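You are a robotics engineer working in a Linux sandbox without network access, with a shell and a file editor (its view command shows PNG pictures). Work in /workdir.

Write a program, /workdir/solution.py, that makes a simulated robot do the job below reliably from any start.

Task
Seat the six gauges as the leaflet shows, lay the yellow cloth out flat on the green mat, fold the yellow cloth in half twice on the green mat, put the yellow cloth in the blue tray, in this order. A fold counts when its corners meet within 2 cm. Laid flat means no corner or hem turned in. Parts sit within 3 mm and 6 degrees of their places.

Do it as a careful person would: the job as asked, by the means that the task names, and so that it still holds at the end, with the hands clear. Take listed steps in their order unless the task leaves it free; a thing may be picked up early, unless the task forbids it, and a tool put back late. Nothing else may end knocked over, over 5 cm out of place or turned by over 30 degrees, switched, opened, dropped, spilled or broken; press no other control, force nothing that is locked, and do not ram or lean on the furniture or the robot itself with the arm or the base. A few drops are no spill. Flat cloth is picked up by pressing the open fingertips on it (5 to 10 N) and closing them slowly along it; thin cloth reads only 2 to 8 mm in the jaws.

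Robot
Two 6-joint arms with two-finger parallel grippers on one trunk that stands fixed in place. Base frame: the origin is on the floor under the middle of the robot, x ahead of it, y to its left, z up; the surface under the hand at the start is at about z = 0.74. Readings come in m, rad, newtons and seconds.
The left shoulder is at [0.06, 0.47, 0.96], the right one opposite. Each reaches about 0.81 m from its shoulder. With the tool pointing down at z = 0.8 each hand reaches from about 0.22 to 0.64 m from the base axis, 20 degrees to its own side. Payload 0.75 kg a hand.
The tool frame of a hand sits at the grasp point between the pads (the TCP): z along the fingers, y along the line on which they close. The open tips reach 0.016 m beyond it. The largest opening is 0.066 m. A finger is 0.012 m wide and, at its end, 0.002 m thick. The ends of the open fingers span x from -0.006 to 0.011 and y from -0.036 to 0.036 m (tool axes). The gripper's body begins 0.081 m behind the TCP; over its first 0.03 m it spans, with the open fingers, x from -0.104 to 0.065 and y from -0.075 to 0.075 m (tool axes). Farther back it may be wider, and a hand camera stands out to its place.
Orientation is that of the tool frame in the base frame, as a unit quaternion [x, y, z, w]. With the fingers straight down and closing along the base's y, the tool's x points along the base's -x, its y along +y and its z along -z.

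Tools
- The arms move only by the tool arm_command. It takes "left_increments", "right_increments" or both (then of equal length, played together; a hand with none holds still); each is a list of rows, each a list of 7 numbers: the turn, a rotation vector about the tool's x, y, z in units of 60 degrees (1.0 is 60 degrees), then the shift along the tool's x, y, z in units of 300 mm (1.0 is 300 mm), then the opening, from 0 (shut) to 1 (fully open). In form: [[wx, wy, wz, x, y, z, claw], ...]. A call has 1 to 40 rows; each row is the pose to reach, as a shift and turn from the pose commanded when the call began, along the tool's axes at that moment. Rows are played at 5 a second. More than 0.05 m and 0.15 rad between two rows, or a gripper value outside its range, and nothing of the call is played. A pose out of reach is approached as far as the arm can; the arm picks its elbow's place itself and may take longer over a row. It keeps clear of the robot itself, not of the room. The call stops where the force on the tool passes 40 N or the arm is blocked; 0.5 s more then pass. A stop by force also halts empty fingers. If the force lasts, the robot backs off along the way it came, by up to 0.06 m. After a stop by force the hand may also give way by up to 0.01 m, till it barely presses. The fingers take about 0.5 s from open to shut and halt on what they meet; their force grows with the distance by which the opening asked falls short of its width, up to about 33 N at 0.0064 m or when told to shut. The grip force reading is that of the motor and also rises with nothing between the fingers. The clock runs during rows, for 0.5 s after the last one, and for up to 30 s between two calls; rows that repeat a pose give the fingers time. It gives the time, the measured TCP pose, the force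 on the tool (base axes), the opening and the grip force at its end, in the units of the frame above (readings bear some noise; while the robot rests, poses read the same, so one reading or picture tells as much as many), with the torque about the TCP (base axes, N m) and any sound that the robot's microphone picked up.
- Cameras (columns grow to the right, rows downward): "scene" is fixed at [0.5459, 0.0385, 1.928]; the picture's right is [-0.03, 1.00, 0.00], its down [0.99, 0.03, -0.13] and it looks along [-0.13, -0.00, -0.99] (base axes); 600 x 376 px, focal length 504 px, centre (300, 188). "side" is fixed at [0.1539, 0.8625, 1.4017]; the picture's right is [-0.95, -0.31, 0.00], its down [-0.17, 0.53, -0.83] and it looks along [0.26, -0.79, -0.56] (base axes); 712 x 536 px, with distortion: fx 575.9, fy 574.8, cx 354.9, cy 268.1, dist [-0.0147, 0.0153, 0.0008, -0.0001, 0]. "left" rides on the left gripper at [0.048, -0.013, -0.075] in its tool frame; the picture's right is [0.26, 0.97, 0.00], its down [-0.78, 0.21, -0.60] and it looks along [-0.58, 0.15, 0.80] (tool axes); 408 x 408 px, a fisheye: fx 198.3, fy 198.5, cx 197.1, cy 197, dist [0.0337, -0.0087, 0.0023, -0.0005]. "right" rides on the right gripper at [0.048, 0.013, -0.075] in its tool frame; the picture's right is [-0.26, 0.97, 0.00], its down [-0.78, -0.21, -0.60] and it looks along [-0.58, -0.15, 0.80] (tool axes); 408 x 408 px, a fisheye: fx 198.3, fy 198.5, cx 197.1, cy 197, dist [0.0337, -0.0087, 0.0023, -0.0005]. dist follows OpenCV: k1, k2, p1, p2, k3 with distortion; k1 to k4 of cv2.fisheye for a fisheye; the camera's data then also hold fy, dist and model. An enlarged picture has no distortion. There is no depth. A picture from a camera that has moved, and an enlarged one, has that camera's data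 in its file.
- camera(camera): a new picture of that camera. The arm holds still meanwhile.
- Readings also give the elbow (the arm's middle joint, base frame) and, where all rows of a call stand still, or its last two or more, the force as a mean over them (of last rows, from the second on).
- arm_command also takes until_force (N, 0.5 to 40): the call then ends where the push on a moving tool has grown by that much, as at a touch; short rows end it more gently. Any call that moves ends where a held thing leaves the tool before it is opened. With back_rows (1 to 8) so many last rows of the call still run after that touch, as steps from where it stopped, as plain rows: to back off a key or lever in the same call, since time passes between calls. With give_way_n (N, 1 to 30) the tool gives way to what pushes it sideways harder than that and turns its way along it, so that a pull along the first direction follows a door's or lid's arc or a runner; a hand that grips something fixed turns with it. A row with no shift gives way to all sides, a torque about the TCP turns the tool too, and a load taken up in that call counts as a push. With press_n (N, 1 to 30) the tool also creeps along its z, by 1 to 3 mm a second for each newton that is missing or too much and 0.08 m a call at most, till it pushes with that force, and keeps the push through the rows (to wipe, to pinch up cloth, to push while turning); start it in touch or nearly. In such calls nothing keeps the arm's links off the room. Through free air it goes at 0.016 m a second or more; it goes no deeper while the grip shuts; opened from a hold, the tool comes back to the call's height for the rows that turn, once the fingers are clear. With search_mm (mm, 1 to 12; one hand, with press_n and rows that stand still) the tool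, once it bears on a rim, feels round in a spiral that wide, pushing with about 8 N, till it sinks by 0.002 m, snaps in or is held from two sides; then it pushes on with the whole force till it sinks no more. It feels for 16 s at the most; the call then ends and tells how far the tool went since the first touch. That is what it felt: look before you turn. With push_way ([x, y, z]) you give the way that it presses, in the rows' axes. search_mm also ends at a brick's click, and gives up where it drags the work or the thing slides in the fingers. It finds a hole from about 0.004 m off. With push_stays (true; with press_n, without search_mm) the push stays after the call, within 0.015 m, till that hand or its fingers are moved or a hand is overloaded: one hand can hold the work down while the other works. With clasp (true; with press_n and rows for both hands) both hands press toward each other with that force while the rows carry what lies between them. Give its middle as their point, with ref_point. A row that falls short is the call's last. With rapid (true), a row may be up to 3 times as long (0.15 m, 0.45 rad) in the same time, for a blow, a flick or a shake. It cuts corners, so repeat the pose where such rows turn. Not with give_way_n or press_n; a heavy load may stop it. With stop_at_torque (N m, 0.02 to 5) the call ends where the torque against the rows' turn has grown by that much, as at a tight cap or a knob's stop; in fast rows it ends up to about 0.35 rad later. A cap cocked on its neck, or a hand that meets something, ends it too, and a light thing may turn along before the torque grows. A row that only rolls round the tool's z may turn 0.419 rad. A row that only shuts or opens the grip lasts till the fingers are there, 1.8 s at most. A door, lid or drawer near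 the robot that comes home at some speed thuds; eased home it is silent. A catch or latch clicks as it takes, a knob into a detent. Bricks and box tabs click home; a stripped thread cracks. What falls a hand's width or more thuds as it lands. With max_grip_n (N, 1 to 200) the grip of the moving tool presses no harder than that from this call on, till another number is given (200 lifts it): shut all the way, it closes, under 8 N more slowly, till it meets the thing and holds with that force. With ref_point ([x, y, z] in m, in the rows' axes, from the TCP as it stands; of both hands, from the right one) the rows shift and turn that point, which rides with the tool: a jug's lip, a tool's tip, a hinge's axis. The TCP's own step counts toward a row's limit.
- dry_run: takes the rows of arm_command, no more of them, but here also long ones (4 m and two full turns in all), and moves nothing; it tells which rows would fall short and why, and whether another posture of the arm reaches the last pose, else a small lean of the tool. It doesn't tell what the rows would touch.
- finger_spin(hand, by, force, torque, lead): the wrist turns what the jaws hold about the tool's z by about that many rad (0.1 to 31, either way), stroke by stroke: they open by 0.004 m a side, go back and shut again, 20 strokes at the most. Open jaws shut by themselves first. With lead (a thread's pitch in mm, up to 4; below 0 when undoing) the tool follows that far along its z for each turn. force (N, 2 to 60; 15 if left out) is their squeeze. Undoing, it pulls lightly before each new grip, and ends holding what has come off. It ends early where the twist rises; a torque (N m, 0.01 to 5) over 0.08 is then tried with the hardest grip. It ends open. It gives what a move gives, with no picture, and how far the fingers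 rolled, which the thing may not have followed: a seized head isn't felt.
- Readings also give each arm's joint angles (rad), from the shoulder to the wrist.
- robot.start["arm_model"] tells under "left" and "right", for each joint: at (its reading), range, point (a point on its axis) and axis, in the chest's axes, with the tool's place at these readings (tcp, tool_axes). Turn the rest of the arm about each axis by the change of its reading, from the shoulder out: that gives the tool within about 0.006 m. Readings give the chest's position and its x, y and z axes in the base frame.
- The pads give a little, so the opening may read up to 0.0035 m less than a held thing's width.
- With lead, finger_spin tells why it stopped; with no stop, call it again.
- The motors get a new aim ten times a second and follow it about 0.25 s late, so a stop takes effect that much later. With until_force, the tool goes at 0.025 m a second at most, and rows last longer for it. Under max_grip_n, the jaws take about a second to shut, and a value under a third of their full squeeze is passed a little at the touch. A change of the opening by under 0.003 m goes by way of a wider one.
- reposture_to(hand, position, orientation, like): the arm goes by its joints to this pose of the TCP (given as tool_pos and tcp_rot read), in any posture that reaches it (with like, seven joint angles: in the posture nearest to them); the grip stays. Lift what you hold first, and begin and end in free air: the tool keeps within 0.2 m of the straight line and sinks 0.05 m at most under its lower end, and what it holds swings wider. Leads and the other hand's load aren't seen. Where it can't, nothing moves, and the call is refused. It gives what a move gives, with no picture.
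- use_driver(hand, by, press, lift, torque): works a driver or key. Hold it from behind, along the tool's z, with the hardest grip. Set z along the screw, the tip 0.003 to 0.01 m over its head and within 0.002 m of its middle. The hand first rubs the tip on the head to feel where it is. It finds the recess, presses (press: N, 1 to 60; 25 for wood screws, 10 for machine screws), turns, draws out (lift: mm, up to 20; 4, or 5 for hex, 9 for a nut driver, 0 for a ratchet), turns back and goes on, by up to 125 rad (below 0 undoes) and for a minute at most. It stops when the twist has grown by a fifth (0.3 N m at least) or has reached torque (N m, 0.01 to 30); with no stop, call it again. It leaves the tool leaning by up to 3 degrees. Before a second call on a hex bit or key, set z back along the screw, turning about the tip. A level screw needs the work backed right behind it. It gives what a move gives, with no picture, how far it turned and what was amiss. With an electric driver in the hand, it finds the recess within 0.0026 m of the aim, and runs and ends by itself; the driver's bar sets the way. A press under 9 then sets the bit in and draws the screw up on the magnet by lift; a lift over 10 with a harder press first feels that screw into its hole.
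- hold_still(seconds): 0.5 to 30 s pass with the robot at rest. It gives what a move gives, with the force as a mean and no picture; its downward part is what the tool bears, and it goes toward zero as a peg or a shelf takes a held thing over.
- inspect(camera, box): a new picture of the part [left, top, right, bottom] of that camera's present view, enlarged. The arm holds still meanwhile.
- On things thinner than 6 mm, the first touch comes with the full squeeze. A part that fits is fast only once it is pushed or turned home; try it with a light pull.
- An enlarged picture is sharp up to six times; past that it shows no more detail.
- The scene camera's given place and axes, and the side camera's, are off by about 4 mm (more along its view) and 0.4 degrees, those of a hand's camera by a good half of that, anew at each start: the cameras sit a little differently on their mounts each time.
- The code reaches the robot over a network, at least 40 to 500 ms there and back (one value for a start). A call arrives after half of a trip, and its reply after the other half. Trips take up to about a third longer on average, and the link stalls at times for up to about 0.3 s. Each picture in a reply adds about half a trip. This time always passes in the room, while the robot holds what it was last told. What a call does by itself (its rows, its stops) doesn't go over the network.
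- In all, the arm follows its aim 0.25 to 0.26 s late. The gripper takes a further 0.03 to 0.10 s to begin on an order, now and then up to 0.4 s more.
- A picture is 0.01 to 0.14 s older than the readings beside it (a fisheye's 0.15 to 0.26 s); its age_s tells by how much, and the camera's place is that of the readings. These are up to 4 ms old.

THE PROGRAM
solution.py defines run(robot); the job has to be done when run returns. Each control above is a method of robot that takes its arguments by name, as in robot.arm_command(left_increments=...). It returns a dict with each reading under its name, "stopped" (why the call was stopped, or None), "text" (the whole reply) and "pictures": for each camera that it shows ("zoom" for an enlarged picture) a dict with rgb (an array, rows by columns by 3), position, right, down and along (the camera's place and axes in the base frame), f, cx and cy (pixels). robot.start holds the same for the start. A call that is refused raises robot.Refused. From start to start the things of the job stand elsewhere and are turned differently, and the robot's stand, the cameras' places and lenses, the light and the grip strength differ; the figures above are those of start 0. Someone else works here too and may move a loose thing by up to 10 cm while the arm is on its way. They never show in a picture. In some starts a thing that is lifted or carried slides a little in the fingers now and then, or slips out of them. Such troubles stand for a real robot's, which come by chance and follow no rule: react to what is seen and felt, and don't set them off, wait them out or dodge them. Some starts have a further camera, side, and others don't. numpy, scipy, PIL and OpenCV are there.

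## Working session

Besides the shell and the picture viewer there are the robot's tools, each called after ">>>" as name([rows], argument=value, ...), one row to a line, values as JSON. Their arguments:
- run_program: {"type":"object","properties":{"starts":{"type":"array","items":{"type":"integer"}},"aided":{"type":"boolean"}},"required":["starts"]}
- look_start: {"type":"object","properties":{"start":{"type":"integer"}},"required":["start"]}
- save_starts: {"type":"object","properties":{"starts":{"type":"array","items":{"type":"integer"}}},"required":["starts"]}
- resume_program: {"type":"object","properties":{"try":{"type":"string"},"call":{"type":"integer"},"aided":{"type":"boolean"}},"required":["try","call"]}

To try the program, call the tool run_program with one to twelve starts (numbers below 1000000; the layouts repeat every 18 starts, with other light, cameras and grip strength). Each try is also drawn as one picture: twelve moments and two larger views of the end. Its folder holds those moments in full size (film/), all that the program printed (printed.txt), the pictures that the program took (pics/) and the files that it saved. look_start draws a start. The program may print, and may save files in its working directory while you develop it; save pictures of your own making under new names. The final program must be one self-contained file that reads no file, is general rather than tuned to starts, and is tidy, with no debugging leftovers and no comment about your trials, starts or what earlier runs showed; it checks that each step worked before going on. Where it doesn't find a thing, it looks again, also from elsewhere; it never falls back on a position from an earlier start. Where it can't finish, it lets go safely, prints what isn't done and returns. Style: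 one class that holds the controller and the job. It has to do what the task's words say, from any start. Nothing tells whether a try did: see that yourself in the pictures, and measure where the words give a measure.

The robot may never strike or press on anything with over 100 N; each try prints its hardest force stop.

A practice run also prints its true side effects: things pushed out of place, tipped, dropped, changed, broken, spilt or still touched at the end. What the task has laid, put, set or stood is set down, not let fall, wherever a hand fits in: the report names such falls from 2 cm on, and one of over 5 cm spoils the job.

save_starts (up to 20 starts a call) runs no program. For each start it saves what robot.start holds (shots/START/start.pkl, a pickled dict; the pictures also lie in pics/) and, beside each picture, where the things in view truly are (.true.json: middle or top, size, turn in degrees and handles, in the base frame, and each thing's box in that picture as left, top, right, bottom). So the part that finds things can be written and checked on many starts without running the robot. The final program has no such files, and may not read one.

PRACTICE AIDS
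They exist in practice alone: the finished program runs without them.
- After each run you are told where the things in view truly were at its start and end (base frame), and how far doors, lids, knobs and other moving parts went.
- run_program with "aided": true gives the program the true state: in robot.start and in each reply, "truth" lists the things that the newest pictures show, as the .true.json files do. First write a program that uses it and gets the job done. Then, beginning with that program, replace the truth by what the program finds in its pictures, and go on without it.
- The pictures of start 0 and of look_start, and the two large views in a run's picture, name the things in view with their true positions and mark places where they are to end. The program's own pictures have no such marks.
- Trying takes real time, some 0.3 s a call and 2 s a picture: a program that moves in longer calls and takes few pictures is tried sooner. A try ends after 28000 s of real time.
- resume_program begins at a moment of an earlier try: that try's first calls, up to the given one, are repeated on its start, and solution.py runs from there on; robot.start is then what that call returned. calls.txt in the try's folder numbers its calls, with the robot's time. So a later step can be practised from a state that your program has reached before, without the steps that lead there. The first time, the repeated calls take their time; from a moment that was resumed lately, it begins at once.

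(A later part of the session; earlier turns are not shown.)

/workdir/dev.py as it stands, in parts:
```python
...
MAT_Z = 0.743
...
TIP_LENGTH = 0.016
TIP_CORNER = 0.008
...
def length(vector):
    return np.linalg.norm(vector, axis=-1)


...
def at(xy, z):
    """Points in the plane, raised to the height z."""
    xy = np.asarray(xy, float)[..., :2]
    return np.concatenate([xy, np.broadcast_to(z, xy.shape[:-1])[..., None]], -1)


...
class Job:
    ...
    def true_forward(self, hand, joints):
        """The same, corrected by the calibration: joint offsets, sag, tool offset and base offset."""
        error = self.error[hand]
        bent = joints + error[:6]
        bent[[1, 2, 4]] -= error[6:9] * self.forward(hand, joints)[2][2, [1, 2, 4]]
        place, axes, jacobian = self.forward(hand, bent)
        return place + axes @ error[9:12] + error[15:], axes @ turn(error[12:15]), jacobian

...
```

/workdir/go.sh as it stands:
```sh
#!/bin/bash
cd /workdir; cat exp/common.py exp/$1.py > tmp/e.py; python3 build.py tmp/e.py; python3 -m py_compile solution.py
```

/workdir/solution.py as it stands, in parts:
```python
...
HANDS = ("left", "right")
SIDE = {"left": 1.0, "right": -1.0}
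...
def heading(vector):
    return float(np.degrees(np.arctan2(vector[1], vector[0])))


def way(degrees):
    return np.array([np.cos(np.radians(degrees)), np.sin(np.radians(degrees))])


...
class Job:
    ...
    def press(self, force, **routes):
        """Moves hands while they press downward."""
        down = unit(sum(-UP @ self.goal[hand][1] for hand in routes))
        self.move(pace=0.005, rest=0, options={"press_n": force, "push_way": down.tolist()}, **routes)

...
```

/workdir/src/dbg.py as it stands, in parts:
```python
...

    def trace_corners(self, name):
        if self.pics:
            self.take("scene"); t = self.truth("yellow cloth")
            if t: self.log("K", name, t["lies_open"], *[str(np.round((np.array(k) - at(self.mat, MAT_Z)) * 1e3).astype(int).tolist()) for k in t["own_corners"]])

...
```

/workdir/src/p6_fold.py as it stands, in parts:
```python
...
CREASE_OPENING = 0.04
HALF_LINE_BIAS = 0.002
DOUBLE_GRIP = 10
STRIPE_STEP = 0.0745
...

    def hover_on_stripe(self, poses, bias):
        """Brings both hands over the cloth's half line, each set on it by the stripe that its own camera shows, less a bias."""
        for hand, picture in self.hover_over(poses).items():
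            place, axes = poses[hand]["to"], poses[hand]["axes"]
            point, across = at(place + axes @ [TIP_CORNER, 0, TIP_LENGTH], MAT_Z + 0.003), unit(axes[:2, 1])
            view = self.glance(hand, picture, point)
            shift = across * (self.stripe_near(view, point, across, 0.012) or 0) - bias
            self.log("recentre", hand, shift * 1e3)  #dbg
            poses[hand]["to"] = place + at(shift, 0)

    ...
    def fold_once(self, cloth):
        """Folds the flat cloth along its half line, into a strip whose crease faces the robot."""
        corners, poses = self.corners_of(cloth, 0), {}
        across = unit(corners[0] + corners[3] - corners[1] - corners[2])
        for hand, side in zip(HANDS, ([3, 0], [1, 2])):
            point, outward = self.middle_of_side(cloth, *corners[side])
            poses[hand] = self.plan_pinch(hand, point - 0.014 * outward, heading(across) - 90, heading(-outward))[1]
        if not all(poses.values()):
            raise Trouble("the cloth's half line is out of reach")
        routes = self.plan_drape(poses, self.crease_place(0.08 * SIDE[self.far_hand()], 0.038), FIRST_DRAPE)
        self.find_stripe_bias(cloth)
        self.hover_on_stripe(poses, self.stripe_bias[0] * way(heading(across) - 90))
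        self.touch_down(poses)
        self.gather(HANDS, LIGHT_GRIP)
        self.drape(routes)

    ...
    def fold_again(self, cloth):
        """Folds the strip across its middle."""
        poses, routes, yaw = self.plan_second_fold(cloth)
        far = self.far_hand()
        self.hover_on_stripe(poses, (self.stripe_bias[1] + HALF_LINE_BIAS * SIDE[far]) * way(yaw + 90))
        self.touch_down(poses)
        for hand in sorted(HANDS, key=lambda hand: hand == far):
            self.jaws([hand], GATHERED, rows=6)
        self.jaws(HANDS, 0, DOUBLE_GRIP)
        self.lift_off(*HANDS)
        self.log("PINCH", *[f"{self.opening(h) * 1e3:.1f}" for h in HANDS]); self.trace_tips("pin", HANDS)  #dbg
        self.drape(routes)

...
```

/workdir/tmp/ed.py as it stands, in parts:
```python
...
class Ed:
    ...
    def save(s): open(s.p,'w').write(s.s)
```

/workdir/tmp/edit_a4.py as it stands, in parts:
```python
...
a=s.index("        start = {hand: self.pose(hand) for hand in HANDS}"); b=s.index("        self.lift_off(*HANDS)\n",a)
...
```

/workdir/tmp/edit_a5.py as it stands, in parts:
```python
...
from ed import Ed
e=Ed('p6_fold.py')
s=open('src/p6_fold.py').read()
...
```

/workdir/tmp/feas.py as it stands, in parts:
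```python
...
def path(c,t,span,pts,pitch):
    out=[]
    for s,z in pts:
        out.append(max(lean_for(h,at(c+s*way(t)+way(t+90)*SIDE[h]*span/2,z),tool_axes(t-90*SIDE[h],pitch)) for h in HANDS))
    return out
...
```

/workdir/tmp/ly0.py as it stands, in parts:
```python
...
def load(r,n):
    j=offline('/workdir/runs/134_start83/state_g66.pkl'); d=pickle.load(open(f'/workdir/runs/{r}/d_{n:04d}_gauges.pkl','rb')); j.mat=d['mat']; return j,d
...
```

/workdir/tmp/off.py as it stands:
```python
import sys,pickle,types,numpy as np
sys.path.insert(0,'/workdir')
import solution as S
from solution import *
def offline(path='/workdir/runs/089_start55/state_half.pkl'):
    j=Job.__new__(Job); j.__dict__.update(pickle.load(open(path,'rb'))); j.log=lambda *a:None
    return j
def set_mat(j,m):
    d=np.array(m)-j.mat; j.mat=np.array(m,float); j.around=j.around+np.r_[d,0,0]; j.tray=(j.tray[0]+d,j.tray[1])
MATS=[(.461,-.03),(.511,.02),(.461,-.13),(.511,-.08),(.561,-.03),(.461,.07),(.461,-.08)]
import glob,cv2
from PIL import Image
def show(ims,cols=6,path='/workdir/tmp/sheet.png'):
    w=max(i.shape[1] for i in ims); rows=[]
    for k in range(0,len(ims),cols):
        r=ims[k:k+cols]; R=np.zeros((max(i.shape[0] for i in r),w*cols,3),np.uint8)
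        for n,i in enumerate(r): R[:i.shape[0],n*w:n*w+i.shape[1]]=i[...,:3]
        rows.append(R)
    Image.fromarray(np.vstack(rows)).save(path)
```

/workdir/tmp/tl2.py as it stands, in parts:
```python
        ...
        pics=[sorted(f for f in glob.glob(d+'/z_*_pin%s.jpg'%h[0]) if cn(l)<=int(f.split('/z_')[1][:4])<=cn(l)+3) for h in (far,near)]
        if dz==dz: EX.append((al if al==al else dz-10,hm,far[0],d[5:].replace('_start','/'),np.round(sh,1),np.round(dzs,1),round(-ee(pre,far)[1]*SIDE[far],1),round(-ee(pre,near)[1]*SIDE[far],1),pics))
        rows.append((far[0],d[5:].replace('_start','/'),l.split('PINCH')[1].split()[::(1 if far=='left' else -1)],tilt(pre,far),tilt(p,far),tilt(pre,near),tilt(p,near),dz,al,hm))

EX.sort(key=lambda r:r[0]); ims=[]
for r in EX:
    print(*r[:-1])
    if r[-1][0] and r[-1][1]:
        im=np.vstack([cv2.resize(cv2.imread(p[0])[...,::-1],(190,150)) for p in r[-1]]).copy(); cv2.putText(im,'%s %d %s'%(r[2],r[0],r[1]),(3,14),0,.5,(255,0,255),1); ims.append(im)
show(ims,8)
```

View /workdir/tmp/sheet.png

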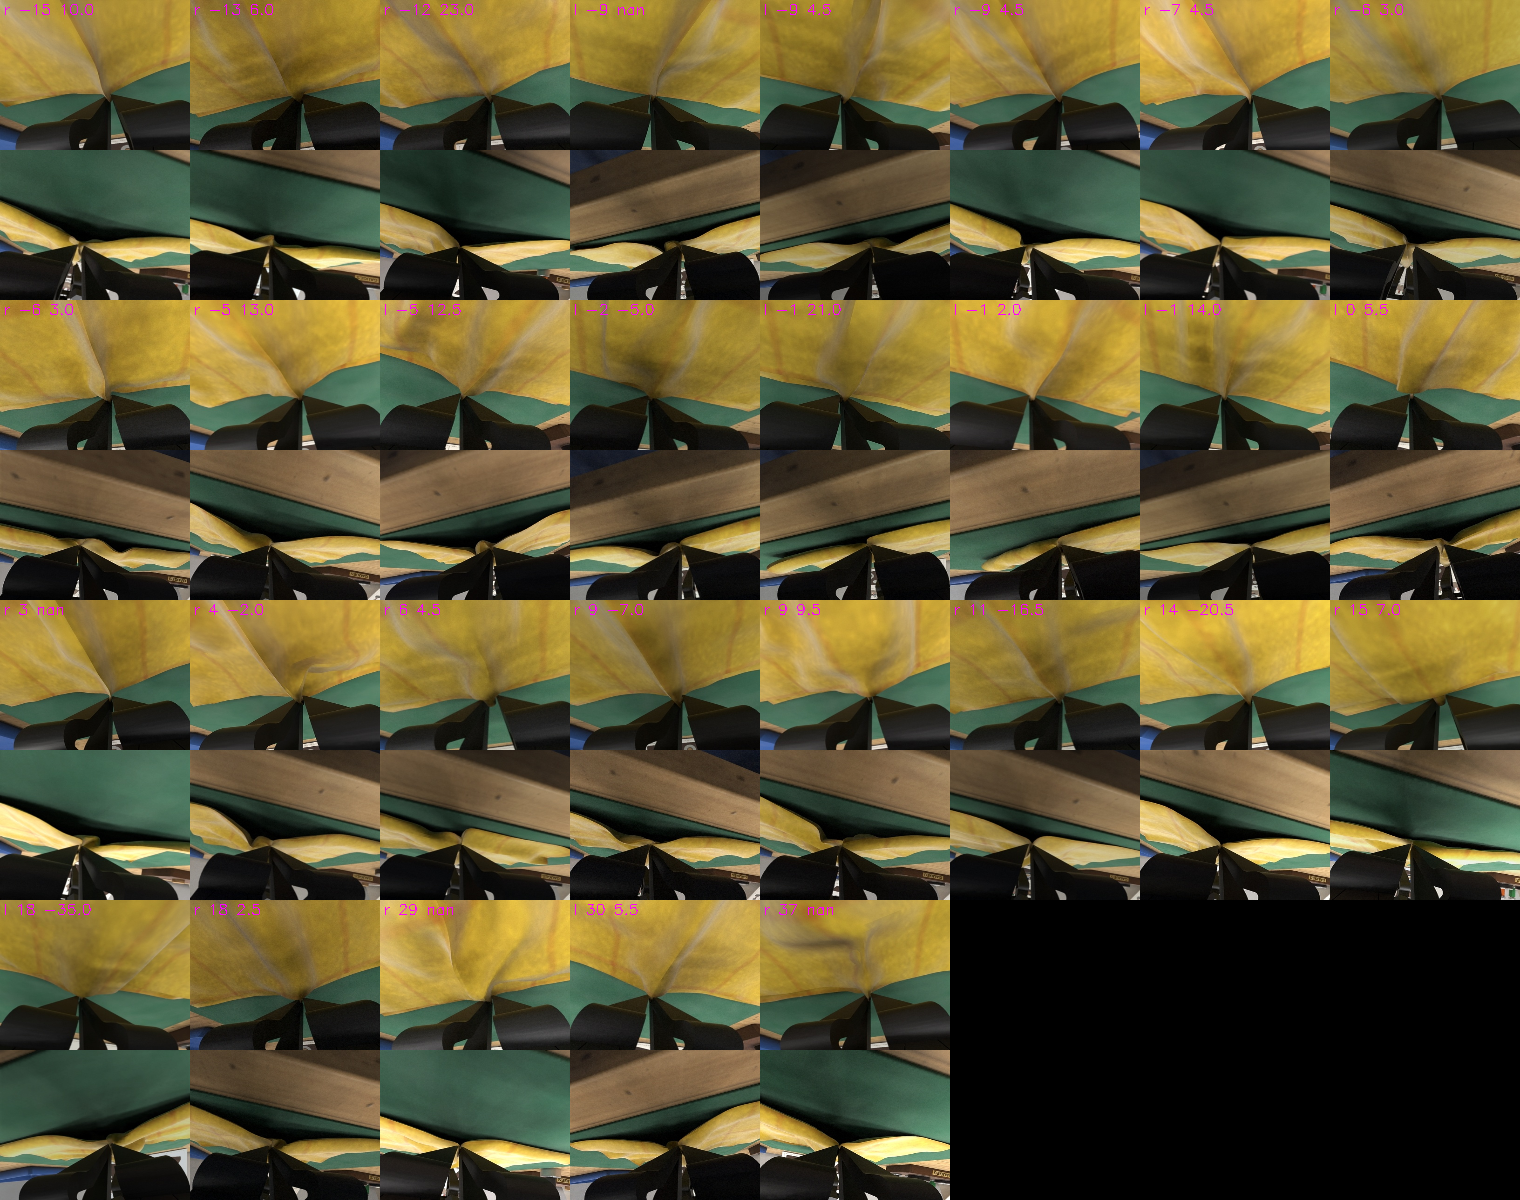

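```bash
cd /workdir && python3 - <<'E'
s=open('/workdir/tmp/tl2.py').read()
s=s.replace("        if dz==dz: EX.append(","""        if dz==dz:
            def tip(k,h):
                P,A=j.true_forward(h,recs[k][h]['q'])[:2]; return (P+A@[TIP_CORNER,0,TIP_LENGTH]-at(j.mat,MAT_Z))*1e3
            kh=min(k for k in recs if k>i); D=sorted(glob.glob(d+'/d_*_cloth.pkl')); k0=(np.array(pickle.load(open([f for f in D if int(f.split('/d_')[1][:4])<=cn(l)][-1],'rb'))['truth']['own_corners'])-at(j.mat,MAT_Z))*1e3
            o=[*sorted(np.flatnonzero(low),key=lambda a:-k0[a,2]),*sorted(np.flatnonzero(~low),key=lambda a:k0[a,2])]
            f=lambda Kk,k:length(Kk[o]-tip(k,far)).round().astype(int)
            A0,A1,A2=f(k0,p),f(K['pinched'],ks[-1]),f(K['hanging'],kh); df=lambda a:'%s %+d %+d'%(a,a[0]-a[3],a[1]-a[2])
            OUT.append((al if al==al else dz-10,hm,far[0],d[5:].replace('_start','/'),'press',df(A0),'pinched',df(A1),'hang',df(A2),'in',(k0[o][:,0]-tip(p,far)[0]).round().astype(int)))
        if dz==dz: EX.append(""").replace("EX=[]","EX=[];OUT=[]")
s=s[:s.index("EX.sort")]+"for r in sorted(OUT): print(*r)\n"
open('/workdir/tmp/tl3.py','w').write(s)
E
python3 tmp/tl3.py
```

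```text
-15.0 10.0 r 157/90 press [148 140 150 147] +1 -10 pinched [128 121 136 132] -4 -15 hang [133 131 134 134] -1 -3 in [-19 -20  -7 -15]
-13.0 6.0 r 157/92 press [144 146 151 152] -8 -5 pinched [122 124 138 144] -22 -14 hang [129 132 129 125] +4 +3 in [-10 -20  -8 -18]
-12.5 23.0 r 163/108 press [155 154 139 141] +14 +15 pinched [132 131 127 130] +2 +4 hang [128 130 125 125] +3 +5 in [-18 -10 -18 -17]
-9.5 nan l 157/84 press [143 149 150 141] +2 -1 pinched [122 146 135 141] -19 +11 hang [126 200 129 207] -81 +71 in [-7  2 -7 -2]
-9.5 4.5 l 162/102 press [150 150 144 140] +10 +6 pinched [124 130 132 127] -3 -2 hang [135 133 134 130] +5 -1 in [-12  -8  -8 -11]
-9.5 4.5 r 162/99 press [153 155 142 140] +13 +13 pinched [131 134 127 128] +3 +7 hang [135 133 135 134] +1 -2 in [-12 -18  -2  -6]
-7.5 4.5 r 157/87 press [153 158 144 139] +14 +14 pinched [127 130 132 121] +6 -2 hang [126 136 125 127] -1 +11 in [-23 -13 -16 -12]
-6.5 3.0 r 157/93 press [149 148 146 145] +4 +2 pinched [132 128 130 130] +2 -2 hang [132 130 130 131] +1 +0 in [-13  -4  -9 -13]
-6.5 3.0 r 162/107 press [159 156 140 137] +22 +16 pinched [130 130 129 131] -1 +1 hang [131 134 133 127] +4 +1 in [-15  -3  -8 -17]
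-5.0 12.5 l 162/104 press [153 151 144 141] +12 +7 pinched [132 129 129 130] +2 +0 hang [135 135 132 129] +6 +3 in [-14 -11   0  -8]
-5.0 13.0 r 162/103 press [155 157 133 138] +17 +24 pinched [133 131 124 125] +8 +7 hang [135 133 127 135] +0 +6 in [-12  -9 -23  -8]
-2.5 -5.0 l 157/91 press [141 149 148 149] -8 +1 pinched [126 127 135 140] -14 -8 hang [135 136 130 131] +4 +6 in [-23 -10   7  -3]
-1.5 21.0 l 157/84 press [149 154 141 145] +4 +13 pinched [128 130 130 130] -2 +0 hang [132 130 125 130] +2 +5 in [-14  -5  -7 -17]
-1.0 2.0 l 157/86 press [149 151 146 146] +3 +5 pinched [129 131 134 136] -7 -3 hang [134 136 125 127] +7 +11 in [-15 -27  -8  -8]
-1.0 14.0 l 162/102 press [151 154 142 142] +9 +12 pinched [131 133 132 133] -2 +1 hang [142 142 135 137] +5 +7 in [-13 -21 -14 -12]
0.5 5.5 l 162/106 press [151 143 143 134] +17 +0 pinched [131 122 132 117] +14 -10 hang [136 126 134 127] +9 -8 in [-18 -26  -6 -21]
3.0 nan r 163/117 press [155 155 132 139] +16 +23 pinched [142 158 130 119] +23 +28 hang [147 166 206 115] +32 -40 in [-11  -2  -6  -2]
4.0 -2.0 r 163/115 press [152 147 138 137] +15 +9 pinched [128 121 112 116] +12 +9 hang [127 122 114 116] +11 +8 in [-23 -26   2  -4]
6.5 4.5 r 162/97 press [158 155 140 141] +17 +15 pinched [141 135 120 126] +15 +15 hang [139 131 113 110] +29 +18 in [-36 -11 -10 -21]
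9.0 -7.0 r 157/94 press [152 144 141 143] +9 +3 pinched [129 134 115 118] +11 +19 hang [131 139 114 119] +12 +25 in [ -1  -6 -15 -23]
9.5 9.5 r 162/103 press [158 142 147 139] +19 -5 pinched [148 131 132 124] +24 -1 hang [152 133 131 119] +33 +2 in [-21 -13  -7 -11]
11.5 -16.5 r 162/97 press [152 158 139 138] +14 +19 pinched [126 132 117 120] +6 +15 hang [127 146 118 120] +7 +28 in [-16  -9 -11 -16]
14.0 -20.5 r 162/98 press [161 160 128 137] +24 +32 pinched [146 134 106 119] +27 +28 hang [147 128 104 120] +27 +24 in [ -2  -8  -7 -11]
15.0 7.0 r 162/105 press [159 160 127 134] +25 +33 pinched [142 139 109 123] +19 +30 hang [140 139 108 112] +28 +31 in [-14  -1 -24 -24]
18.0 -35.0 l 157/95 press [153 145 142 141] +12 +3 pinched [138 131 117 118] +20 +14 hang [150 139 118 115] +35 +21 in [-17 -18 -10 -18]
18.5 2.5 r 157/89 press [153 144 135 145] +8 +9 pinched [142 135 116 127] +15 +19 hang [148 146 106 115] +33 +40 in [-12 -20 -13 -23]
29.5 nan r 163/119 press [151 151 143 143] +8 +8 pinched [138 135 119 121] +17 +16 hang [145 145 116 110] +35 +29 in [-10 -12  -6  -8]
30.0 5.5 l 162/106 press [154 155 139 140] +14 +16 pinched [141 143 117 110] +31 +26 hang [151 146 111 112] +39 +35 in [-11  -9 -14 -22]
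37.0 nan r 162/101 press [155 154 132 138] +17 +22 pinched [141 139 107 115] +26 +32 hang [149 149  99 109] +40 +50 in [-25 -15 -24 -16]
```

```bash
cd /workdir && cat > tmp/edit.py <<'E'
import sys; sys.path.insert(0,'tmp'); from ed import Ed
e=Ed('p6_fold.py')
e.sub('HALF_LINE_BIAS = 0.002\n','FAR_HAND_DRIFT = 0.003\nNEAR_HAND_DRIFT = -0.0005\n')
e.sub('''    def hover_on_stripe(self, poses, bias):
        """Brings both hands over the cloth's half line, each set on it by the stripe that its own camera shows, less a bias."""''',
'''    def hover_on_stripe(self, poses, biases):
        """Brings both hands over the cloth's half line, each set on it by the stripe that its own camera shows, less its bias."""''')
e.sub("0.012) or 0) - bias\n","0.012) or 0) - biases[hand]\n")
e.sub("self.hover_on_stripe(poses, self.stripe_bias[0] * way(heading(across) - 90))","self.hover_on_stripe(poses, dict.fromkeys(HANDS, self.stripe_bias[0] * way(heading(across) - 90)))")
e.sub('''        """Folds the strip across its middle."""''','''        """Folds the strip across its middle. The pinches allow for how the hands drift along it as they press."""''')
e.sub("        self.hover_on_stripe(poses, (self.stripe_bias[1] + HALF_LINE_BIAS * SIDE[far]) * way(yaw + 90))\n",
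'''        drifts = {hand: -SIDE[far] * (FAR_HAND_DRIFT if hand == far else NEAR_HAND_DRIFT) for hand in HANDS}
        self.hover_on_stripe(poses, {hand: (self.stripe_bias[1] + drifts[hand]) * way(yaw + 90) for hand in HANDS})
''')
e.save()
E
python3 tmp/edit.py; grep -n "HALF_LINE_BIAS" src_bak_1400/p6_fold.py src_bak_1500/p6_fold.py | cut -c1-170; sed -i 's/if self.pics:\n            self.take("scene")/XX/' src/dbg.py; python3 - <<'E'
s=open('/workdir/src/dbg.py').read()
s=s.replace('''    def trace_corners(self, name):
        if self.pics:''','''    def trace_corners(self, name):
        if self.pics or self.folds == 1 and self.robot._last.get("truth"):''')
open('/workdir/src/dbg.py','w').write(s)
E
./go.sh e70; python3 -m py_compile solution.py; grep -n "DRIFT" solution.py
```

```text
src_bak_1400/p6_fold.py:6:HALF_LINE_BIAS = 0.002
src_bak_1400/p6_fold.py:183:        self.hover_on_stripe(poses, (self.stripe_bias[1] + HALF_LINE_BIAS * SIDE[far]) * way(yaw + 90))
src_bak_1500/p6_fold.py:6:HALF_LINE_BIAS = 0.005
src_bak_1500/p6_fold.py:183:        self.hover_on_stripe(poses, (self.stripe_bias[1] + HALF_LINE_BIAS * SIDE[far]) * way(yaw + 90))
73:FAR_HAND_DRIFT = 0.003
74:NEAR_HAND_DRIFT = -0.0005
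2080:        drifts = {hand: -SIDE[far] * (FAR_HAND_DRIFT if hand == far else NEAR_HAND_DRIFT) for hand in HANDS}
```

>>> run_program(starts=[120,121,122,123,124,125,126,127,128,129,130,131], aided=true)

```text
start 120: the program ran to its end; ended at 405 s after 229 calls; force stops 1, the hardest at 40 N; side effects: none; picture: runs/164_start120/film.png
truly, at the start (base frame, m): green plug gauge middle [0.332, 0.485, 0.778], turned -101.0 degrees; orange plug gauge middle [0.366, 0.378, 0.778], turned 106.0 degrees; blue plug gauge middle [0.48, 0.399, 0.778], turned 97.0 degrees; black plug gauge middle [0.334, 0.264, 0.778], turned -15.0 degrees; small ring gauge middle [0.461, 0.469, 0.748], turned -41.0 degrees; large ring gauge middle [0.438, 0.297, 0.75], turned 126.0 degrees; yellow cloth middle [0.408, -0.368, 0.761], its own corners [[0.333, -0.391, 0.744], [0.402, -0.44, 0.742], [0.384, -0.418, 0.787], [0.423, -0.282, 0.745]], 19% lying open; green mat top [0.511, 0.02, 0.743], turned 90.0 degrees; cloth tray top [0.636, -0.315, 0.744], turned -90.0 degrees; gauge stand middle [0.586, 0.355, 0.762], turned -90.0 degrees
truly, at the end (base frame, m): green plug gauge middle [0.332, 0.485, 0.778], turned -101.0 degrees; orange plug gauge middle [0.366, 0.378, 0.778], turned 106.0 degrees; blue plug gauge middle [0.48, 0.399, 0.778], turned 97.0 degrees; black plug gauge middle [0.334, 0.264, 0.778], turned -15.0 degrees; small ring gauge middle [0.461, 0.469, 0.748], turned -41.0 degrees; large ring gauge middle [0.438, 0.297, 0.75], turned 126.0 degrees; yellow cloth middle [0.625, -0.318, 0.748], its own corners [[0.682, -0.237, 0.748], [0.683, -0.243, 0.752], [0.676, -0.238, 0.746], [0.681, -0.238, 0.746]], 26% lying open;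 green mat top [0.511, 0.02, 0.743], turned 90.0 degrees; cloth tray top [0.633, -0.319, 0.744], turned -91.0 degrees
All done.

start 121: the program ran to its end; ended at 999 s after 523 calls; force stops 2, the hardest at 40 N; side effects: none; picture: runs/164_start121/film.png
truly, at the start (base frame, m): green plug gauge middle [0.359, 0.174, 0.778], turned -91.0 degrees; orange plug gauge middle [0.333, 0.307, 0.778], turned -92.0 degrees; blue plug gauge middle [0.471, 0.324, 0.778], turned 86.0 degrees; black plug gauge middle [0.445, 0.153, 0.778], turned -140.0 degrees; small ring gauge middle [0.463, 0.446, 0.748], turned -178.0 degrees; large ring gauge middle [0.409, 0.326, 0.75], turned -81.0 degrees; yellow cloth middle [0.409, -0.432, 0.763], its own corners [[0.337, -0.394, 0.744], [0.349, -0.484, 0.742], [0.338, -0.452, 0.766], [0.486, -0.335, 0.748]], 19% lying open; green mat top [0.511, -0.08, 0.743], turned 90.0 degrees; cloth tray top [0.636, -0.415, 0.744], turned -90.0 degrees
truly, at the end (base frame, m): green plug gauge middle [0.359, 0.174, 0.778], turned -91.0 degrees; orange plug gauge middle [0.333, 0.307, 0.778], turned -92.0 degrees; blue plug gauge middle [0.471, 0.324, 0.778], turned 86.0 degrees; black plug gauge middle [0.445, 0.153, 0.778], turned -140.0 degrees; small ring gauge middle [0.463, 0.446, 0.748], turned -178.0 degrees; large ring gauge middle [0.409, 0.326, 0.75], turned -81.0 degrees; yellow cloth middle [0.641, -0.421, 0.751], its own corners [[0.712, -0.354, 0.746], [0.715, -0.368, 0.746], [0.721, -0.368, 0.753], [0.713, -0.368, 0.754]], 25% lying open; green mat top [0.511, -0.08, 0.743], turned 90.0 degrees; cloth tray top [0.633, -0.418, 0.744], turned -91.0 degrees
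Trying again: the right hand does not hold the cloth
Trying again: the yellow cloth is out of reach
Trying again: the yellow cloth is out of reach
All done.

start 122: the program ran to its end; ended at 317 s after 179 calls; force stops 0; side effects: none; picture: runs/164_start122/film.png
truly, at the start (base frame, m): green plug gauge middle [0.35, 0.393, 0.778], turned 177.0 degrees; orange plug gauge middle [0.418, 0.213, 0.781], turned -116.0 degrees; blue plug gauge middle [0.476, 0.512, 0.778], turned -85.0 degrees; black plug gauge middle [0.399, 0.496, 0.778], turned -141.0 degrees; small ring gauge middle [0.483, 0.32, 0.748], turned 43.0 degrees; large ring gauge middle [0.402, 0.31, 0.75], turned -91.0 degrees; yellow cloth middle [0.394, -0.362, 0.764], its own corners [[0.318, -0.344, 0.757], [0.355, -0.442, 0.742], [0.347, -0.409, 0.781], [0.435, -0.266, 0.741]], 21% lying open; green mat top [0.511, 0.02, 0.743], turned 90.0 degrees; cloth tray top [0.636, -0.315, 0.744], turned -90.0 degrees; gauge stand middle [0.586, 0.355, 0.762], turned -90.0 degrees
truly, at the end (base frame, m): green plug gauge middle [0.35, 0.393, 0.778], turned 177.0 degrees; orange plug gauge middle [0.418, 0.213, 0.781], turned -116.0 degrees; blue plug gauge middle [0.476, 0.512, 0.778], turned -85.0 degrees; black plug gauge middle [0.399, 0.496, 0.778], turned -141.0 degrees; small ring gauge middle [0.483, 0.32, 0.748], turned 43.0 degrees; large ring gauge middle [0.402, 0.31, 0.75], turned -91.0 degrees; yellow cloth middle [0.634, -0.305, 0.75], its own corners [[0.714, -0.255, 0.747], [0.695, -0.226, 0.746], [0.703, -0.229, 0.748], [0.687, -0.227, 0.745]], 26% lying open; green mat top [0.511, 0.02, 0.743], turned 90.0 degrees; cloth tray top [0.636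, -0.315, 0.744], turned -90.0 degrees
Trying again: a pose is out of reach
All done.

start 123: the program ran to its end; ended at 1016 s after 473 calls; force stops 3, the hardest at 40 N; side effects: none; picture: runs/164_start123/film.png
truly, at the start (base frame, m): green plug gauge middle [0.438, 0.48, 0.778], turned -110.0 degrees; orange plug gauge middle [0.315, 0.436, 0.778], turned 6.0 degrees; blue plug gauge middle [0.32, 0.218, 0.778], turned 172.0 degrees; black plug gauge middle [0.373, 0.492, 0.778], turned 66.0 degrees; small ring gauge middle [0.355, 0.381, 0.748], turned -170.0 degrees; large ring gauge middle [0.399, 0.239, 0.75], turned 81.0 degrees; yellow cloth middle [0.332, -0.375, 0.765], its own corners [[0.259, -0.36, 0.77], [0.308, -0.45, 0.742], [0.286, -0.42, 0.764], [0.373, -0.27, 0.741]], 18% lying open; green mat top [0.461, -0.03, 0.743], turned 90.0 degrees; cloth tray top [0.586, -0.365, 0.744], turned -90.0 degrees; gauge stand middle [0.536, 0.305, 0.762], turned -90.0 degrees
truly, at the end (base frame, m): green plug gauge middle [0.438, 0.48, 0.778], turned -110.0 degrees; orange plug gauge middle [0.315, 0.436, 0.778], turned 6.0 degrees; blue plug gauge middle [0.32, 0.218, 0.778], turned 172.0 degrees; black plug gauge middle [0.373, 0.492, 0.778], turned 66.0 degrees; small ring gauge middle [0.355, 0.381, 0.748], turned -170.0 degrees; large ring gauge middle [0.399, 0.239, 0.75], turned 81.0 degrees; yellow cloth middle [0.592, -0.353, 0.749], its own corners [[0.661, -0.296, 0.745], [0.665, -0.289, 0.763], [0.67, -0.291, 0.752], [0.662, -0.29, 0.748]], 26% lying open; green mat top [0.461, -0.03, 0.743], turned 90.0 degrees; cloth tray top [0.586, -0.365, 0.744], turned -90.0 degrees
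Trying again: stopped in row 10 (left hand): the held thing left the tool; the commanded pose is now the measured one
Trying again: the left hand does not hold the cloth
Trying again: the left hand does not hold the cloth
All done.

start 124: the program ran to its end; ended at 1194 s after 556 calls; force stops 0; side effects: plug gauge on the floor; picture: runs/164_start124/film.png
truly, at the start (base frame, m): green plug gauge middle [0.338, 0.542, 0.778], turned -98.0 degrees; orange plug gauge middle [0.459, 0.4, 0.778], turned -89.0 degrees; blue plug gauge middle [0.478, 0.529, 0.778], turned 167.0 degrees; black plug gauge middle [0.407, 0.159, 0.781], turned 106.0 degrees; small ring gauge middle [0.359, 0.411, 0.748], turned -135.0 degrees; large ring gauge middle [0.369, 0.298, 0.75], turned 19.0 degrees; yellow cloth middle [0.426, -0.344, 0.762], its own corners [[0.357, -0.362, 0.767], [0.436, -0.405, 0.742], [0.392, -0.398, 0.786], [0.451, -0.241, 0.741]], 20% lying open; green mat top [0.511, 0.02, 0.743], turned 90.0 degrees; cloth tray top [0.636, -0.315, 0.744], turned -90.0 degrees; gauge stand middle [0.586, 0.355, 0.762], turned -90.0 degrees
truly, at the end (base frame, m): green plug gauge middle [0.338, 0.542, 0.778], turned -98.0 degrees; orange plug gauge middle [0.459, 0.4, 0.778], turned -89.0 degrees; blue plug gauge middle [0.478, 0.529, 0.778], turned 167.0 degrees; black plug gauge middle [0.266, 0.615, 0.016], turned -75.0 degrees; small ring gauge middle [0.359, 0.411, 0.748], turned -135.0 degrees; large ring gauge middle [0.369, 0.298, 0.75], turned 19.0 degrees; yellow cloth middle [0.611, 0.013, 0.747], its own corners [[0.498, -0.129, 0.746], [0.528, 0.158, 0.744], [0.584, 0.154, 0.744], [0.618, -0.131, 0.744]], 60%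 lying open; green mat top [0.511, 0.02, 0.743], turned 90.0 degrees; cloth tray top [0.636, -0.315, 0.744], turned -90.0 degrees; blue tray middle [0.636, -0.315, 0.755], turned -90.0 degrees; gauge stand middle [0.586, 0.355, 0.762], turned -90.0 degrees; leaflet middle [0.848, 0.029, 0.873], turned -86.0 degrees
Trying again: the cloth's corners are out of reach
Trying again: the cloth's corners are out of reach
Trying again: the cloth's corners are out of reach
Trying again: a pose is out of reach
Trying again: the cloth's corners are out of reach
Trying again: a pose is out of reach
Trying again: the cloth's corners are out of reach

start 125: the program ran to its end; ended at 595 s after 325 calls; force stops 1, the hardest at 40 N; side effects: none; picture: runs/164_start125/film.png
truly, at the start (base frame, m): green plug gauge middle [0.506, 0.319, 0.778], turned -67.0 degrees; orange plug gauge middle [0.402, 0.352, 0.778], turned -3.0 degrees; blue plug gauge middle [0.618, 0.44, 0.778], turned -175.0 degrees; black plug gauge middle [0.472, 0.488, 0.778], turned 120.0 degrees; small ring gauge middle [0.433, 0.279, 0.748], turned -109.0 degrees; large ring gauge middle [0.522, 0.233, 0.75], turned -77.0 degrees; yellow cloth middle [0.497, -0.386, 0.764], its own corners [[0.4, -0.36, 0.753], [0.467, -0.468, 0.742], [0.448, -0.445, 0.771], [0.538, -0.296, 0.744]], 19% lying open; green mat top [0.561, -0.03, 0.743], turned 90.0 degrees; cloth tray top [0.686, -0.365, 0.744], turned -90.0 degrees; gauge stand middle [0.636, 0.305, 0.762], turned -90.0 degrees
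truly, at the end (base frame, m): green plug gauge middle [0.506, 0.319, 0.778], turned -67.0 degrees; orange plug gauge middle [0.402, 0.352, 0.778], turned -3.0 degrees; blue plug gauge middle [0.618, 0.44, 0.778], turned -175.0 degrees; black plug gauge middle [0.472, 0.488, 0.778], turned 120.0 degrees; small ring gauge middle [0.433, 0.279, 0.748], turned -109.0 degrees; large ring gauge middle [0.522, 0.233, 0.75], turned -77.0 degrees; yellow cloth middle [0.683, -0.369, 0.75], its own corners [[0.759, -0.304, 0.75], [0.753, -0.307, 0.748], [0.743, -0.306, 0.745], [0.759, -0.308, 0.761]], 26% lying open; green mat top [0.561, -0.03, 0.743], turned 90.0 degrees; cloth tray top [0.684, -0.366, 0.744], turned -90.0 degrees
Trying again: the yellow cloth is out of reach
All done.

start 126: the program ran to its end; ended at 494 s after 286 calls; force stops 3, the hardest at 40 N; side effects: none; picture: runs/164_start126/film.png
truly, at the start (base frame, m): green plug gauge middle [0.396, 0.455, 0.778], turned 117.0 degrees; orange plug gauge middle [0.449, 0.182, 0.778], turned -88.0 degrees; blue plug gauge middle [0.429, 0.287, 0.778], turned 132.0 degrees; black plug gauge middle [0.367, 0.279, 0.778], turned -102.0 degrees; small ring gauge middle [0.382, 0.208, 0.748], turned -111.0 degrees; large ring gauge middle [0.416, 0.368, 0.75], turned -20.0 degrees; yellow cloth middle [0.371, -0.418, 0.763], its own corners [[0.286, -0.414, 0.754], [0.326, -0.487, 0.742], [0.335, -0.472, 0.775], [0.435, -0.321, 0.741]], 20% lying open; green mat top [0.461, -0.03, 0.743], turned 90.0 degrees; cloth tray top [0.586, -0.365, 0.744], turned -90.0 degrees; gauge stand middle [0.536, 0.305, 0.762], turned -90.0 degrees
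truly, at the end (base frame, m): green plug gauge middle [0.396, 0.455, 0.778], turned 117.0 degrees; orange plug gauge middle [0.449, 0.182, 0.778], turned -88.0 degrees; blue plug gauge middle [0.429, 0.287, 0.778], turned 132.0 degrees; black plug gauge middle [0.367, 0.279, 0.778], turned -102.0 degrees; small ring gauge middle [0.382, 0.208, 0.748], turned -111.0 degrees; large ring gauge middle [0.416, 0.368, 0.75], turned -20.0 degrees; yellow cloth middle [0.598, -0.365, 0.751], its own corners [[0.677, -0.308, 0.747], [0.669, -0.307, 0.747], [0.665, -0.298, 0.745], [0.676, -0.309, 0.757]], 25% lying open; green mat top [0.461, -0.03, 0.743], turned 90.0 degrees; cloth tray top [0.586, -0.365, 0.744], turned -90.0 degrees
All done.

start 127: the program ran to its end; ended at 364 s after 191 calls; force stops 1, the hardest at 40 N; side effects: none; picture: runs/164_start127/film.png
truly, at the start (base frame, m): green plug gauge middle [0.341, 0.231, 0.778], turned -74.0 degrees; orange plug gauge middle [0.33, 0.326, 0.778], turned -102.0 degrees; blue plug gauge middle [0.43, 0.564, 0.778], turned 67.0 degrees; black plug gauge middle [0.47, 0.445, 0.778], turned -1.0 degrees; small ring gauge middle [0.372, 0.417, 0.748], turned -155.0 degrees; large ring gauge middle [0.526, 0.507, 0.75], turned 5.0 degrees; yellow cloth middle [0.414, -0.378, 0.759], its own corners [[0.354, -0.329, 0.765], [0.393, -0.428, 0.742], [0.354, -0.422, 0.741], [0.449, -0.274, 0.741]], 19% lying open; green mat top [0.511, 0.02, 0.743], turned 90.0 degrees; cloth tray top [0.636, -0.315, 0.744], turned -90.0 degrees; gauge stand middle [0.586, 0.355, 0.762], turned -90.0 degrees
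truly, at the end (base frame, m): green plug gauge middle [0.341, 0.231, 0.778], turned -74.0 degrees; orange plug gauge middle [0.33, 0.326, 0.778], turned -102.0 degrees; blue plug gauge middle [0.43, 0.564, 0.778], turned 67.0 degrees; black plug gauge middle [0.47, 0.445, 0.778], turned -1.0 degrees; small ring gauge middle [0.372, 0.417, 0.748], turned -155.0 degrees; large ring gauge middle [0.526, 0.507, 0.75], turned 5.0 degrees; yellow cloth middle [0.632, -0.316, 0.75], its own corners [[0.698, -0.244, 0.748], [0.694, -0.252, 0.746], [0.698, -0.244, 0.753], [0.697, -0.243, 0.752]], 25% lying open; green mat top [0.511, 0.02, 0.743], turned 90.0 degrees; cloth tray top [0.636, -0.315, 0.744], turned -90.0 degrees
All done.

start 128: the program ran to its end; ended at 1253 s after 649 calls; force stops 2, the hardest at 40 N; side effects: none; picture: runs/164_start128/film.png
truly, at the start (base frame, m): green plug gauge middle [0.304, 0.08, 0.778], turned -22.0 degrees; orange plug gauge middle [0.355, 0.314, 0.778], turned -51.0 degrees; blue plug gauge middle [0.424, 0.256, 0.778], turned -6.0 degrees; black plug gauge middle [0.32, 0.217, 0.778], turned -40.0 degrees; small ring gauge middle [0.415, 0.347, 0.748], turned -18.0 degrees; large ring gauge middle [0.379, 0.111, 0.75], turned 79.0 degrees; yellow cloth middle [0.389, -0.525, 0.76], its own corners [[0.323, -0.467, 0.767], [0.364, -0.608, 0.742], [0.347, -0.574, 0.783], [0.394, -0.398, 0.741]], 23% lying open; green mat top [0.461, -0.13, 0.743], turned 90.0 degrees; cloth tray top [0.586, -0.465, 0.744], turned -90.0 degrees; blue tray middle [0.586, -0.465, 0.755], turned -90.0 degrees; gauge stand middle [0.536, 0.205, 0.762], turned -90.0 degrees
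truly, at the end (base frame, m): green plug gauge middle [0.304, 0.08, 0.778], turned -22.0 degrees; orange plug gauge middle [0.355, 0.314, 0.778], turned -51.0 degrees; blue plug gauge middle [0.424, 0.256, 0.778], turned -6.0 degrees; black plug gauge middle [0.32, 0.217, 0.778], turned -40.0 degrees; small ring gauge middle [0.415, 0.347, 0.748], turned -18.0 degrees; large ring gauge middle [0.379, 0.111, 0.75], turned 79.0 degrees; yellow cloth middle [0.447, -0.123, 0.745], its own corners [[0.592, 0.023, 0.752], [0.591, -0.27, 0.744], [0.301, -0.261, 0.75], [0.313, 0.012, 0.744]], 100% lying open; green mat top [0.461, -0.13, 0.743], turned 90.0 degrees; cloth tray top [0.586, -0.465, 0.744], turned -90.0 degrees
Trying again: the right hand does not hold the cloth
Trying again: the yellow cloth is out of reach
Trying again: the cloth cannot be laid within reach
Trying again: the yellow cloth is out of reach
Trying again: the cloth cannot be laid within reach
Trying again: the cloth cannot be laid within reach
Trying again: the cloth cannot be laid within reach
Trying again: the cloth cannot be laid within reach
Trying again: the cloth cannot be laid within reach
Trying again: the cloth cannot be laid within reach
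Trying again: the cloth cannot be laid within reach
Trying again: the cloth cannot be laid within reach
Trying again: the cloth cannot be laid within reach
Trying again: the cloth cannot be laid within reach
Trying again: the cloth cannot be laid within reach
Trying again: the cloth cannot be laid within reach
Trying again: the cloth cannot be laid within reach
Trying again: the cloth cannot be laid within reach

start 129: the program ran to its end; ended at 992 s after 535 calls; force stops 0; side effects: none; picture: runs/164_start129/film.png
truly, at the start (base frame, m): green plug gauge middle [0.359, 0.158, 0.778], turned 139.0 degrees; orange plug gauge middle [0.404, 0.239, 0.778], turned 56.0 degrees; blue plug gauge middle [0.359, 0.373, 0.778], turned 77.0 degrees; black plug gauge middle [0.493, 0.293, 0.778], turned -75.0 degrees; small ring gauge middle [0.341, 0.297, 0.748], turned 77.0 degrees; large ring gauge middle [0.483, 0.192, 0.75], turned -92.0 degrees; yellow cloth middle [0.414, -0.431, 0.757], its own corners [[0.323, -0.428, 0.741], [0.391, -0.515, 0.742], [0.428, -0.516, 0.77], [0.453, -0.298, 0.742]], 28% lying open; green mat top [0.511, -0.08, 0.743], turned 90.0 degrees; cloth tray top [0.636, -0.415, 0.744], turned -90.0 degrees; gauge stand middle [0.586, 0.255, 0.762], turned -90.0 degrees; knurled spindle nut middle [0.556, 0.49, 0.749], turned -90.0 degrees
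truly, at the end (base frame, m): green plug gauge middle [0.359, 0.158, 0.778], turned 139.0 degrees; orange plug gauge middle [0.404, 0.239, 0.778], turned 56.0 degrees; blue plug gauge middle [0.359, 0.373, 0.778], turned 77.0 degrees; black plug gauge middle [0.493, 0.293, 0.778], turned -75.0 degrees; small ring gauge middle [0.341, 0.297, 0.748], turned 77.0 degrees; large ring gauge middle [0.483, 0.192, 0.75], turned -92.0 degrees; yellow cloth middle [0.482, -0.082, 0.745], its own corners [[0.627, -0.229, 0.747], [0.615, 0.058, 0.748], [0.336, 0.056, 0.758], [0.342, -0.22, 0.747]], 96% lying open; green mat top [0.511, -0.08, 0.743], turned 90.0 degrees; cloth tray top [0.636, -0.415, 0.744], turned -90.0 degrees; gauge stand middle [0.586, 0.255, 0.762], turned -90.0 degrees; blue tray middle [0.636, -0.415, 0.755], turned -90.0 degrees
Trying again: the left hand does not hold the cloth

start 130: the program ran to its end; ended at 997 s after 529 calls; force stops 0; side effects: none; picture: runs/164_start130/film.png
truly, at the start (base frame, m): green plug gauge middle [0.548, 0.408, 0.778], turned 90.0 degrees; orange plug gauge middle [0.392, 0.222, 0.778], turned 108.0 degrees; blue plug gauge middle [0.465, 0.452, 0.778], turned -143.0 degrees; black plug gauge middle [0.409, 0.29, 0.778], turned 135.0 degrees; small ring gauge middle [0.524, 0.318, 0.748], turned 100.0 degrees; large ring gauge middle [0.52, 0.236, 0.75], turned 157.0 degrees; yellow cloth middle [0.467, -0.405, 0.766], its own corners [[0.39, -0.392, 0.777], [0.471, -0.473, 0.742], [0.438, -0.471, 0.764], [0.486, -0.292, 0.741]], 19% lying open; green mat top [0.561, -0.03, 0.743], turned 90.0 degrees; cloth tray top [0.686, -0.365, 0.744], turned -90.0 degrees; gauge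 stand middle [0.636, 0.305, 0.762], turned -90.0 degrees
truly, at the end (base frame, m): green plug gauge middle [0.548, 0.408, 0.778], turned 90.0 degrees; orange plug gauge middle [0.392, 0.222, 0.778], turned 108.0 degrees; blue plug gauge middle [0.465, 0.452, 0.778], turned -143.0 degrees; black plug gauge middle [0.409, 0.29, 0.778], turned 135.0 degrees; small ring gauge middle [0.524, 0.318, 0.748], turned 100.0 degrees; large ring gauge middle [0.52, 0.236, 0.75], turned 157.0 degrees; yellow cloth middle [0.52, -0.021, 0.746], its own corners [[0.658, 0.132, 0.747], [0.375, 0.107, 0.759], [0.385, -0.168, 0.757], [0.662, -0.146, 0.761]], 96% lying open; green mat top [0.561, -0.03, 0.743], turned 90.0 degrees; cloth tray top [0.686, -0.365, 0.744], turned -90.0 degrees; gauge stand middle [0.636, 0.305, 0.762], turned -90.0 degrees; blue tray middle [0.686, -0.365, 0.755], turned -90.0 degrees
Trying again: stopped in row 2 (right hand): the held thing left the tool; the commanded pose is now the measured one
Trying again: stopped in row 7 (left hand): the held thing left the tool; the commanded pose is now the measured one

start 131: the program ran to its end; ended at 956 s after 461 calls; force stops 2, the hardest at 40 N; side effects: none; picture: runs/164_start131/film.png
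truly, at the start (base frame, m): green plug gauge middle [0.396, 0.424, 0.778], turned -175.0 degrees; orange plug gauge middle [0.29, 0.345, 0.778], turned 66.0 degrees; blue plug gauge middle [0.466, 0.57, 0.778], turned 43.0 degrees; black plug gauge middle [0.312, 0.459, 0.778], turned 74.0 degrees; small ring gauge middle [0.324, 0.541, 0.748], turned 170.0 degrees; large ring gauge middle [0.391, 0.348, 0.75], turned -123.0 degrees; yellow cloth middle [0.32, -0.278, 0.762], its own corners [[0.28, -0.208, 0.763], [0.29, -0.348, 0.742], [0.268, -0.312, 0.785], [0.363, -0.171, 0.741]], 21% lying open; green mat top [0.461, 0.07, 0.743], turned 90.0 degrees; cloth tray top [0.586, -0.265, 0.744], turned -90.0 degrees; gauge stand middle [0.536, 0.405, 0.762], turned -90.0 degrees
truly, at the end (base frame, m): green plug gauge middle [0.396, 0.424, 0.778], turned -175.0 degrees; orange plug gauge middle [0.29, 0.345, 0.778], turned 66.0 degrees; blue plug gauge middle [0.466, 0.57, 0.778], turned 43.0 degrees; black plug gauge middle [0.312, 0.459, 0.778], turned 74.0 degrees; small ring gauge middle [0.324, 0.541, 0.748], turned 170.0 degrees; large ring gauge middle [0.391, 0.348, 0.75], turned -123.0 degrees; yellow cloth middle [0.587, -0.259, 0.75], its own corners [[0.66, -0.192, 0.745], [0.641, -0.213, 0.747], [0.652, -0.186, 0.755], [0.656, -0.191, 0.746]], 26% lying open; green mat top [0.461, 0.07, 0.743], turned 90.0 degrees; cloth tray top [0.586, -0.265, 0.744], turned -90.0 degrees
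All done.
```

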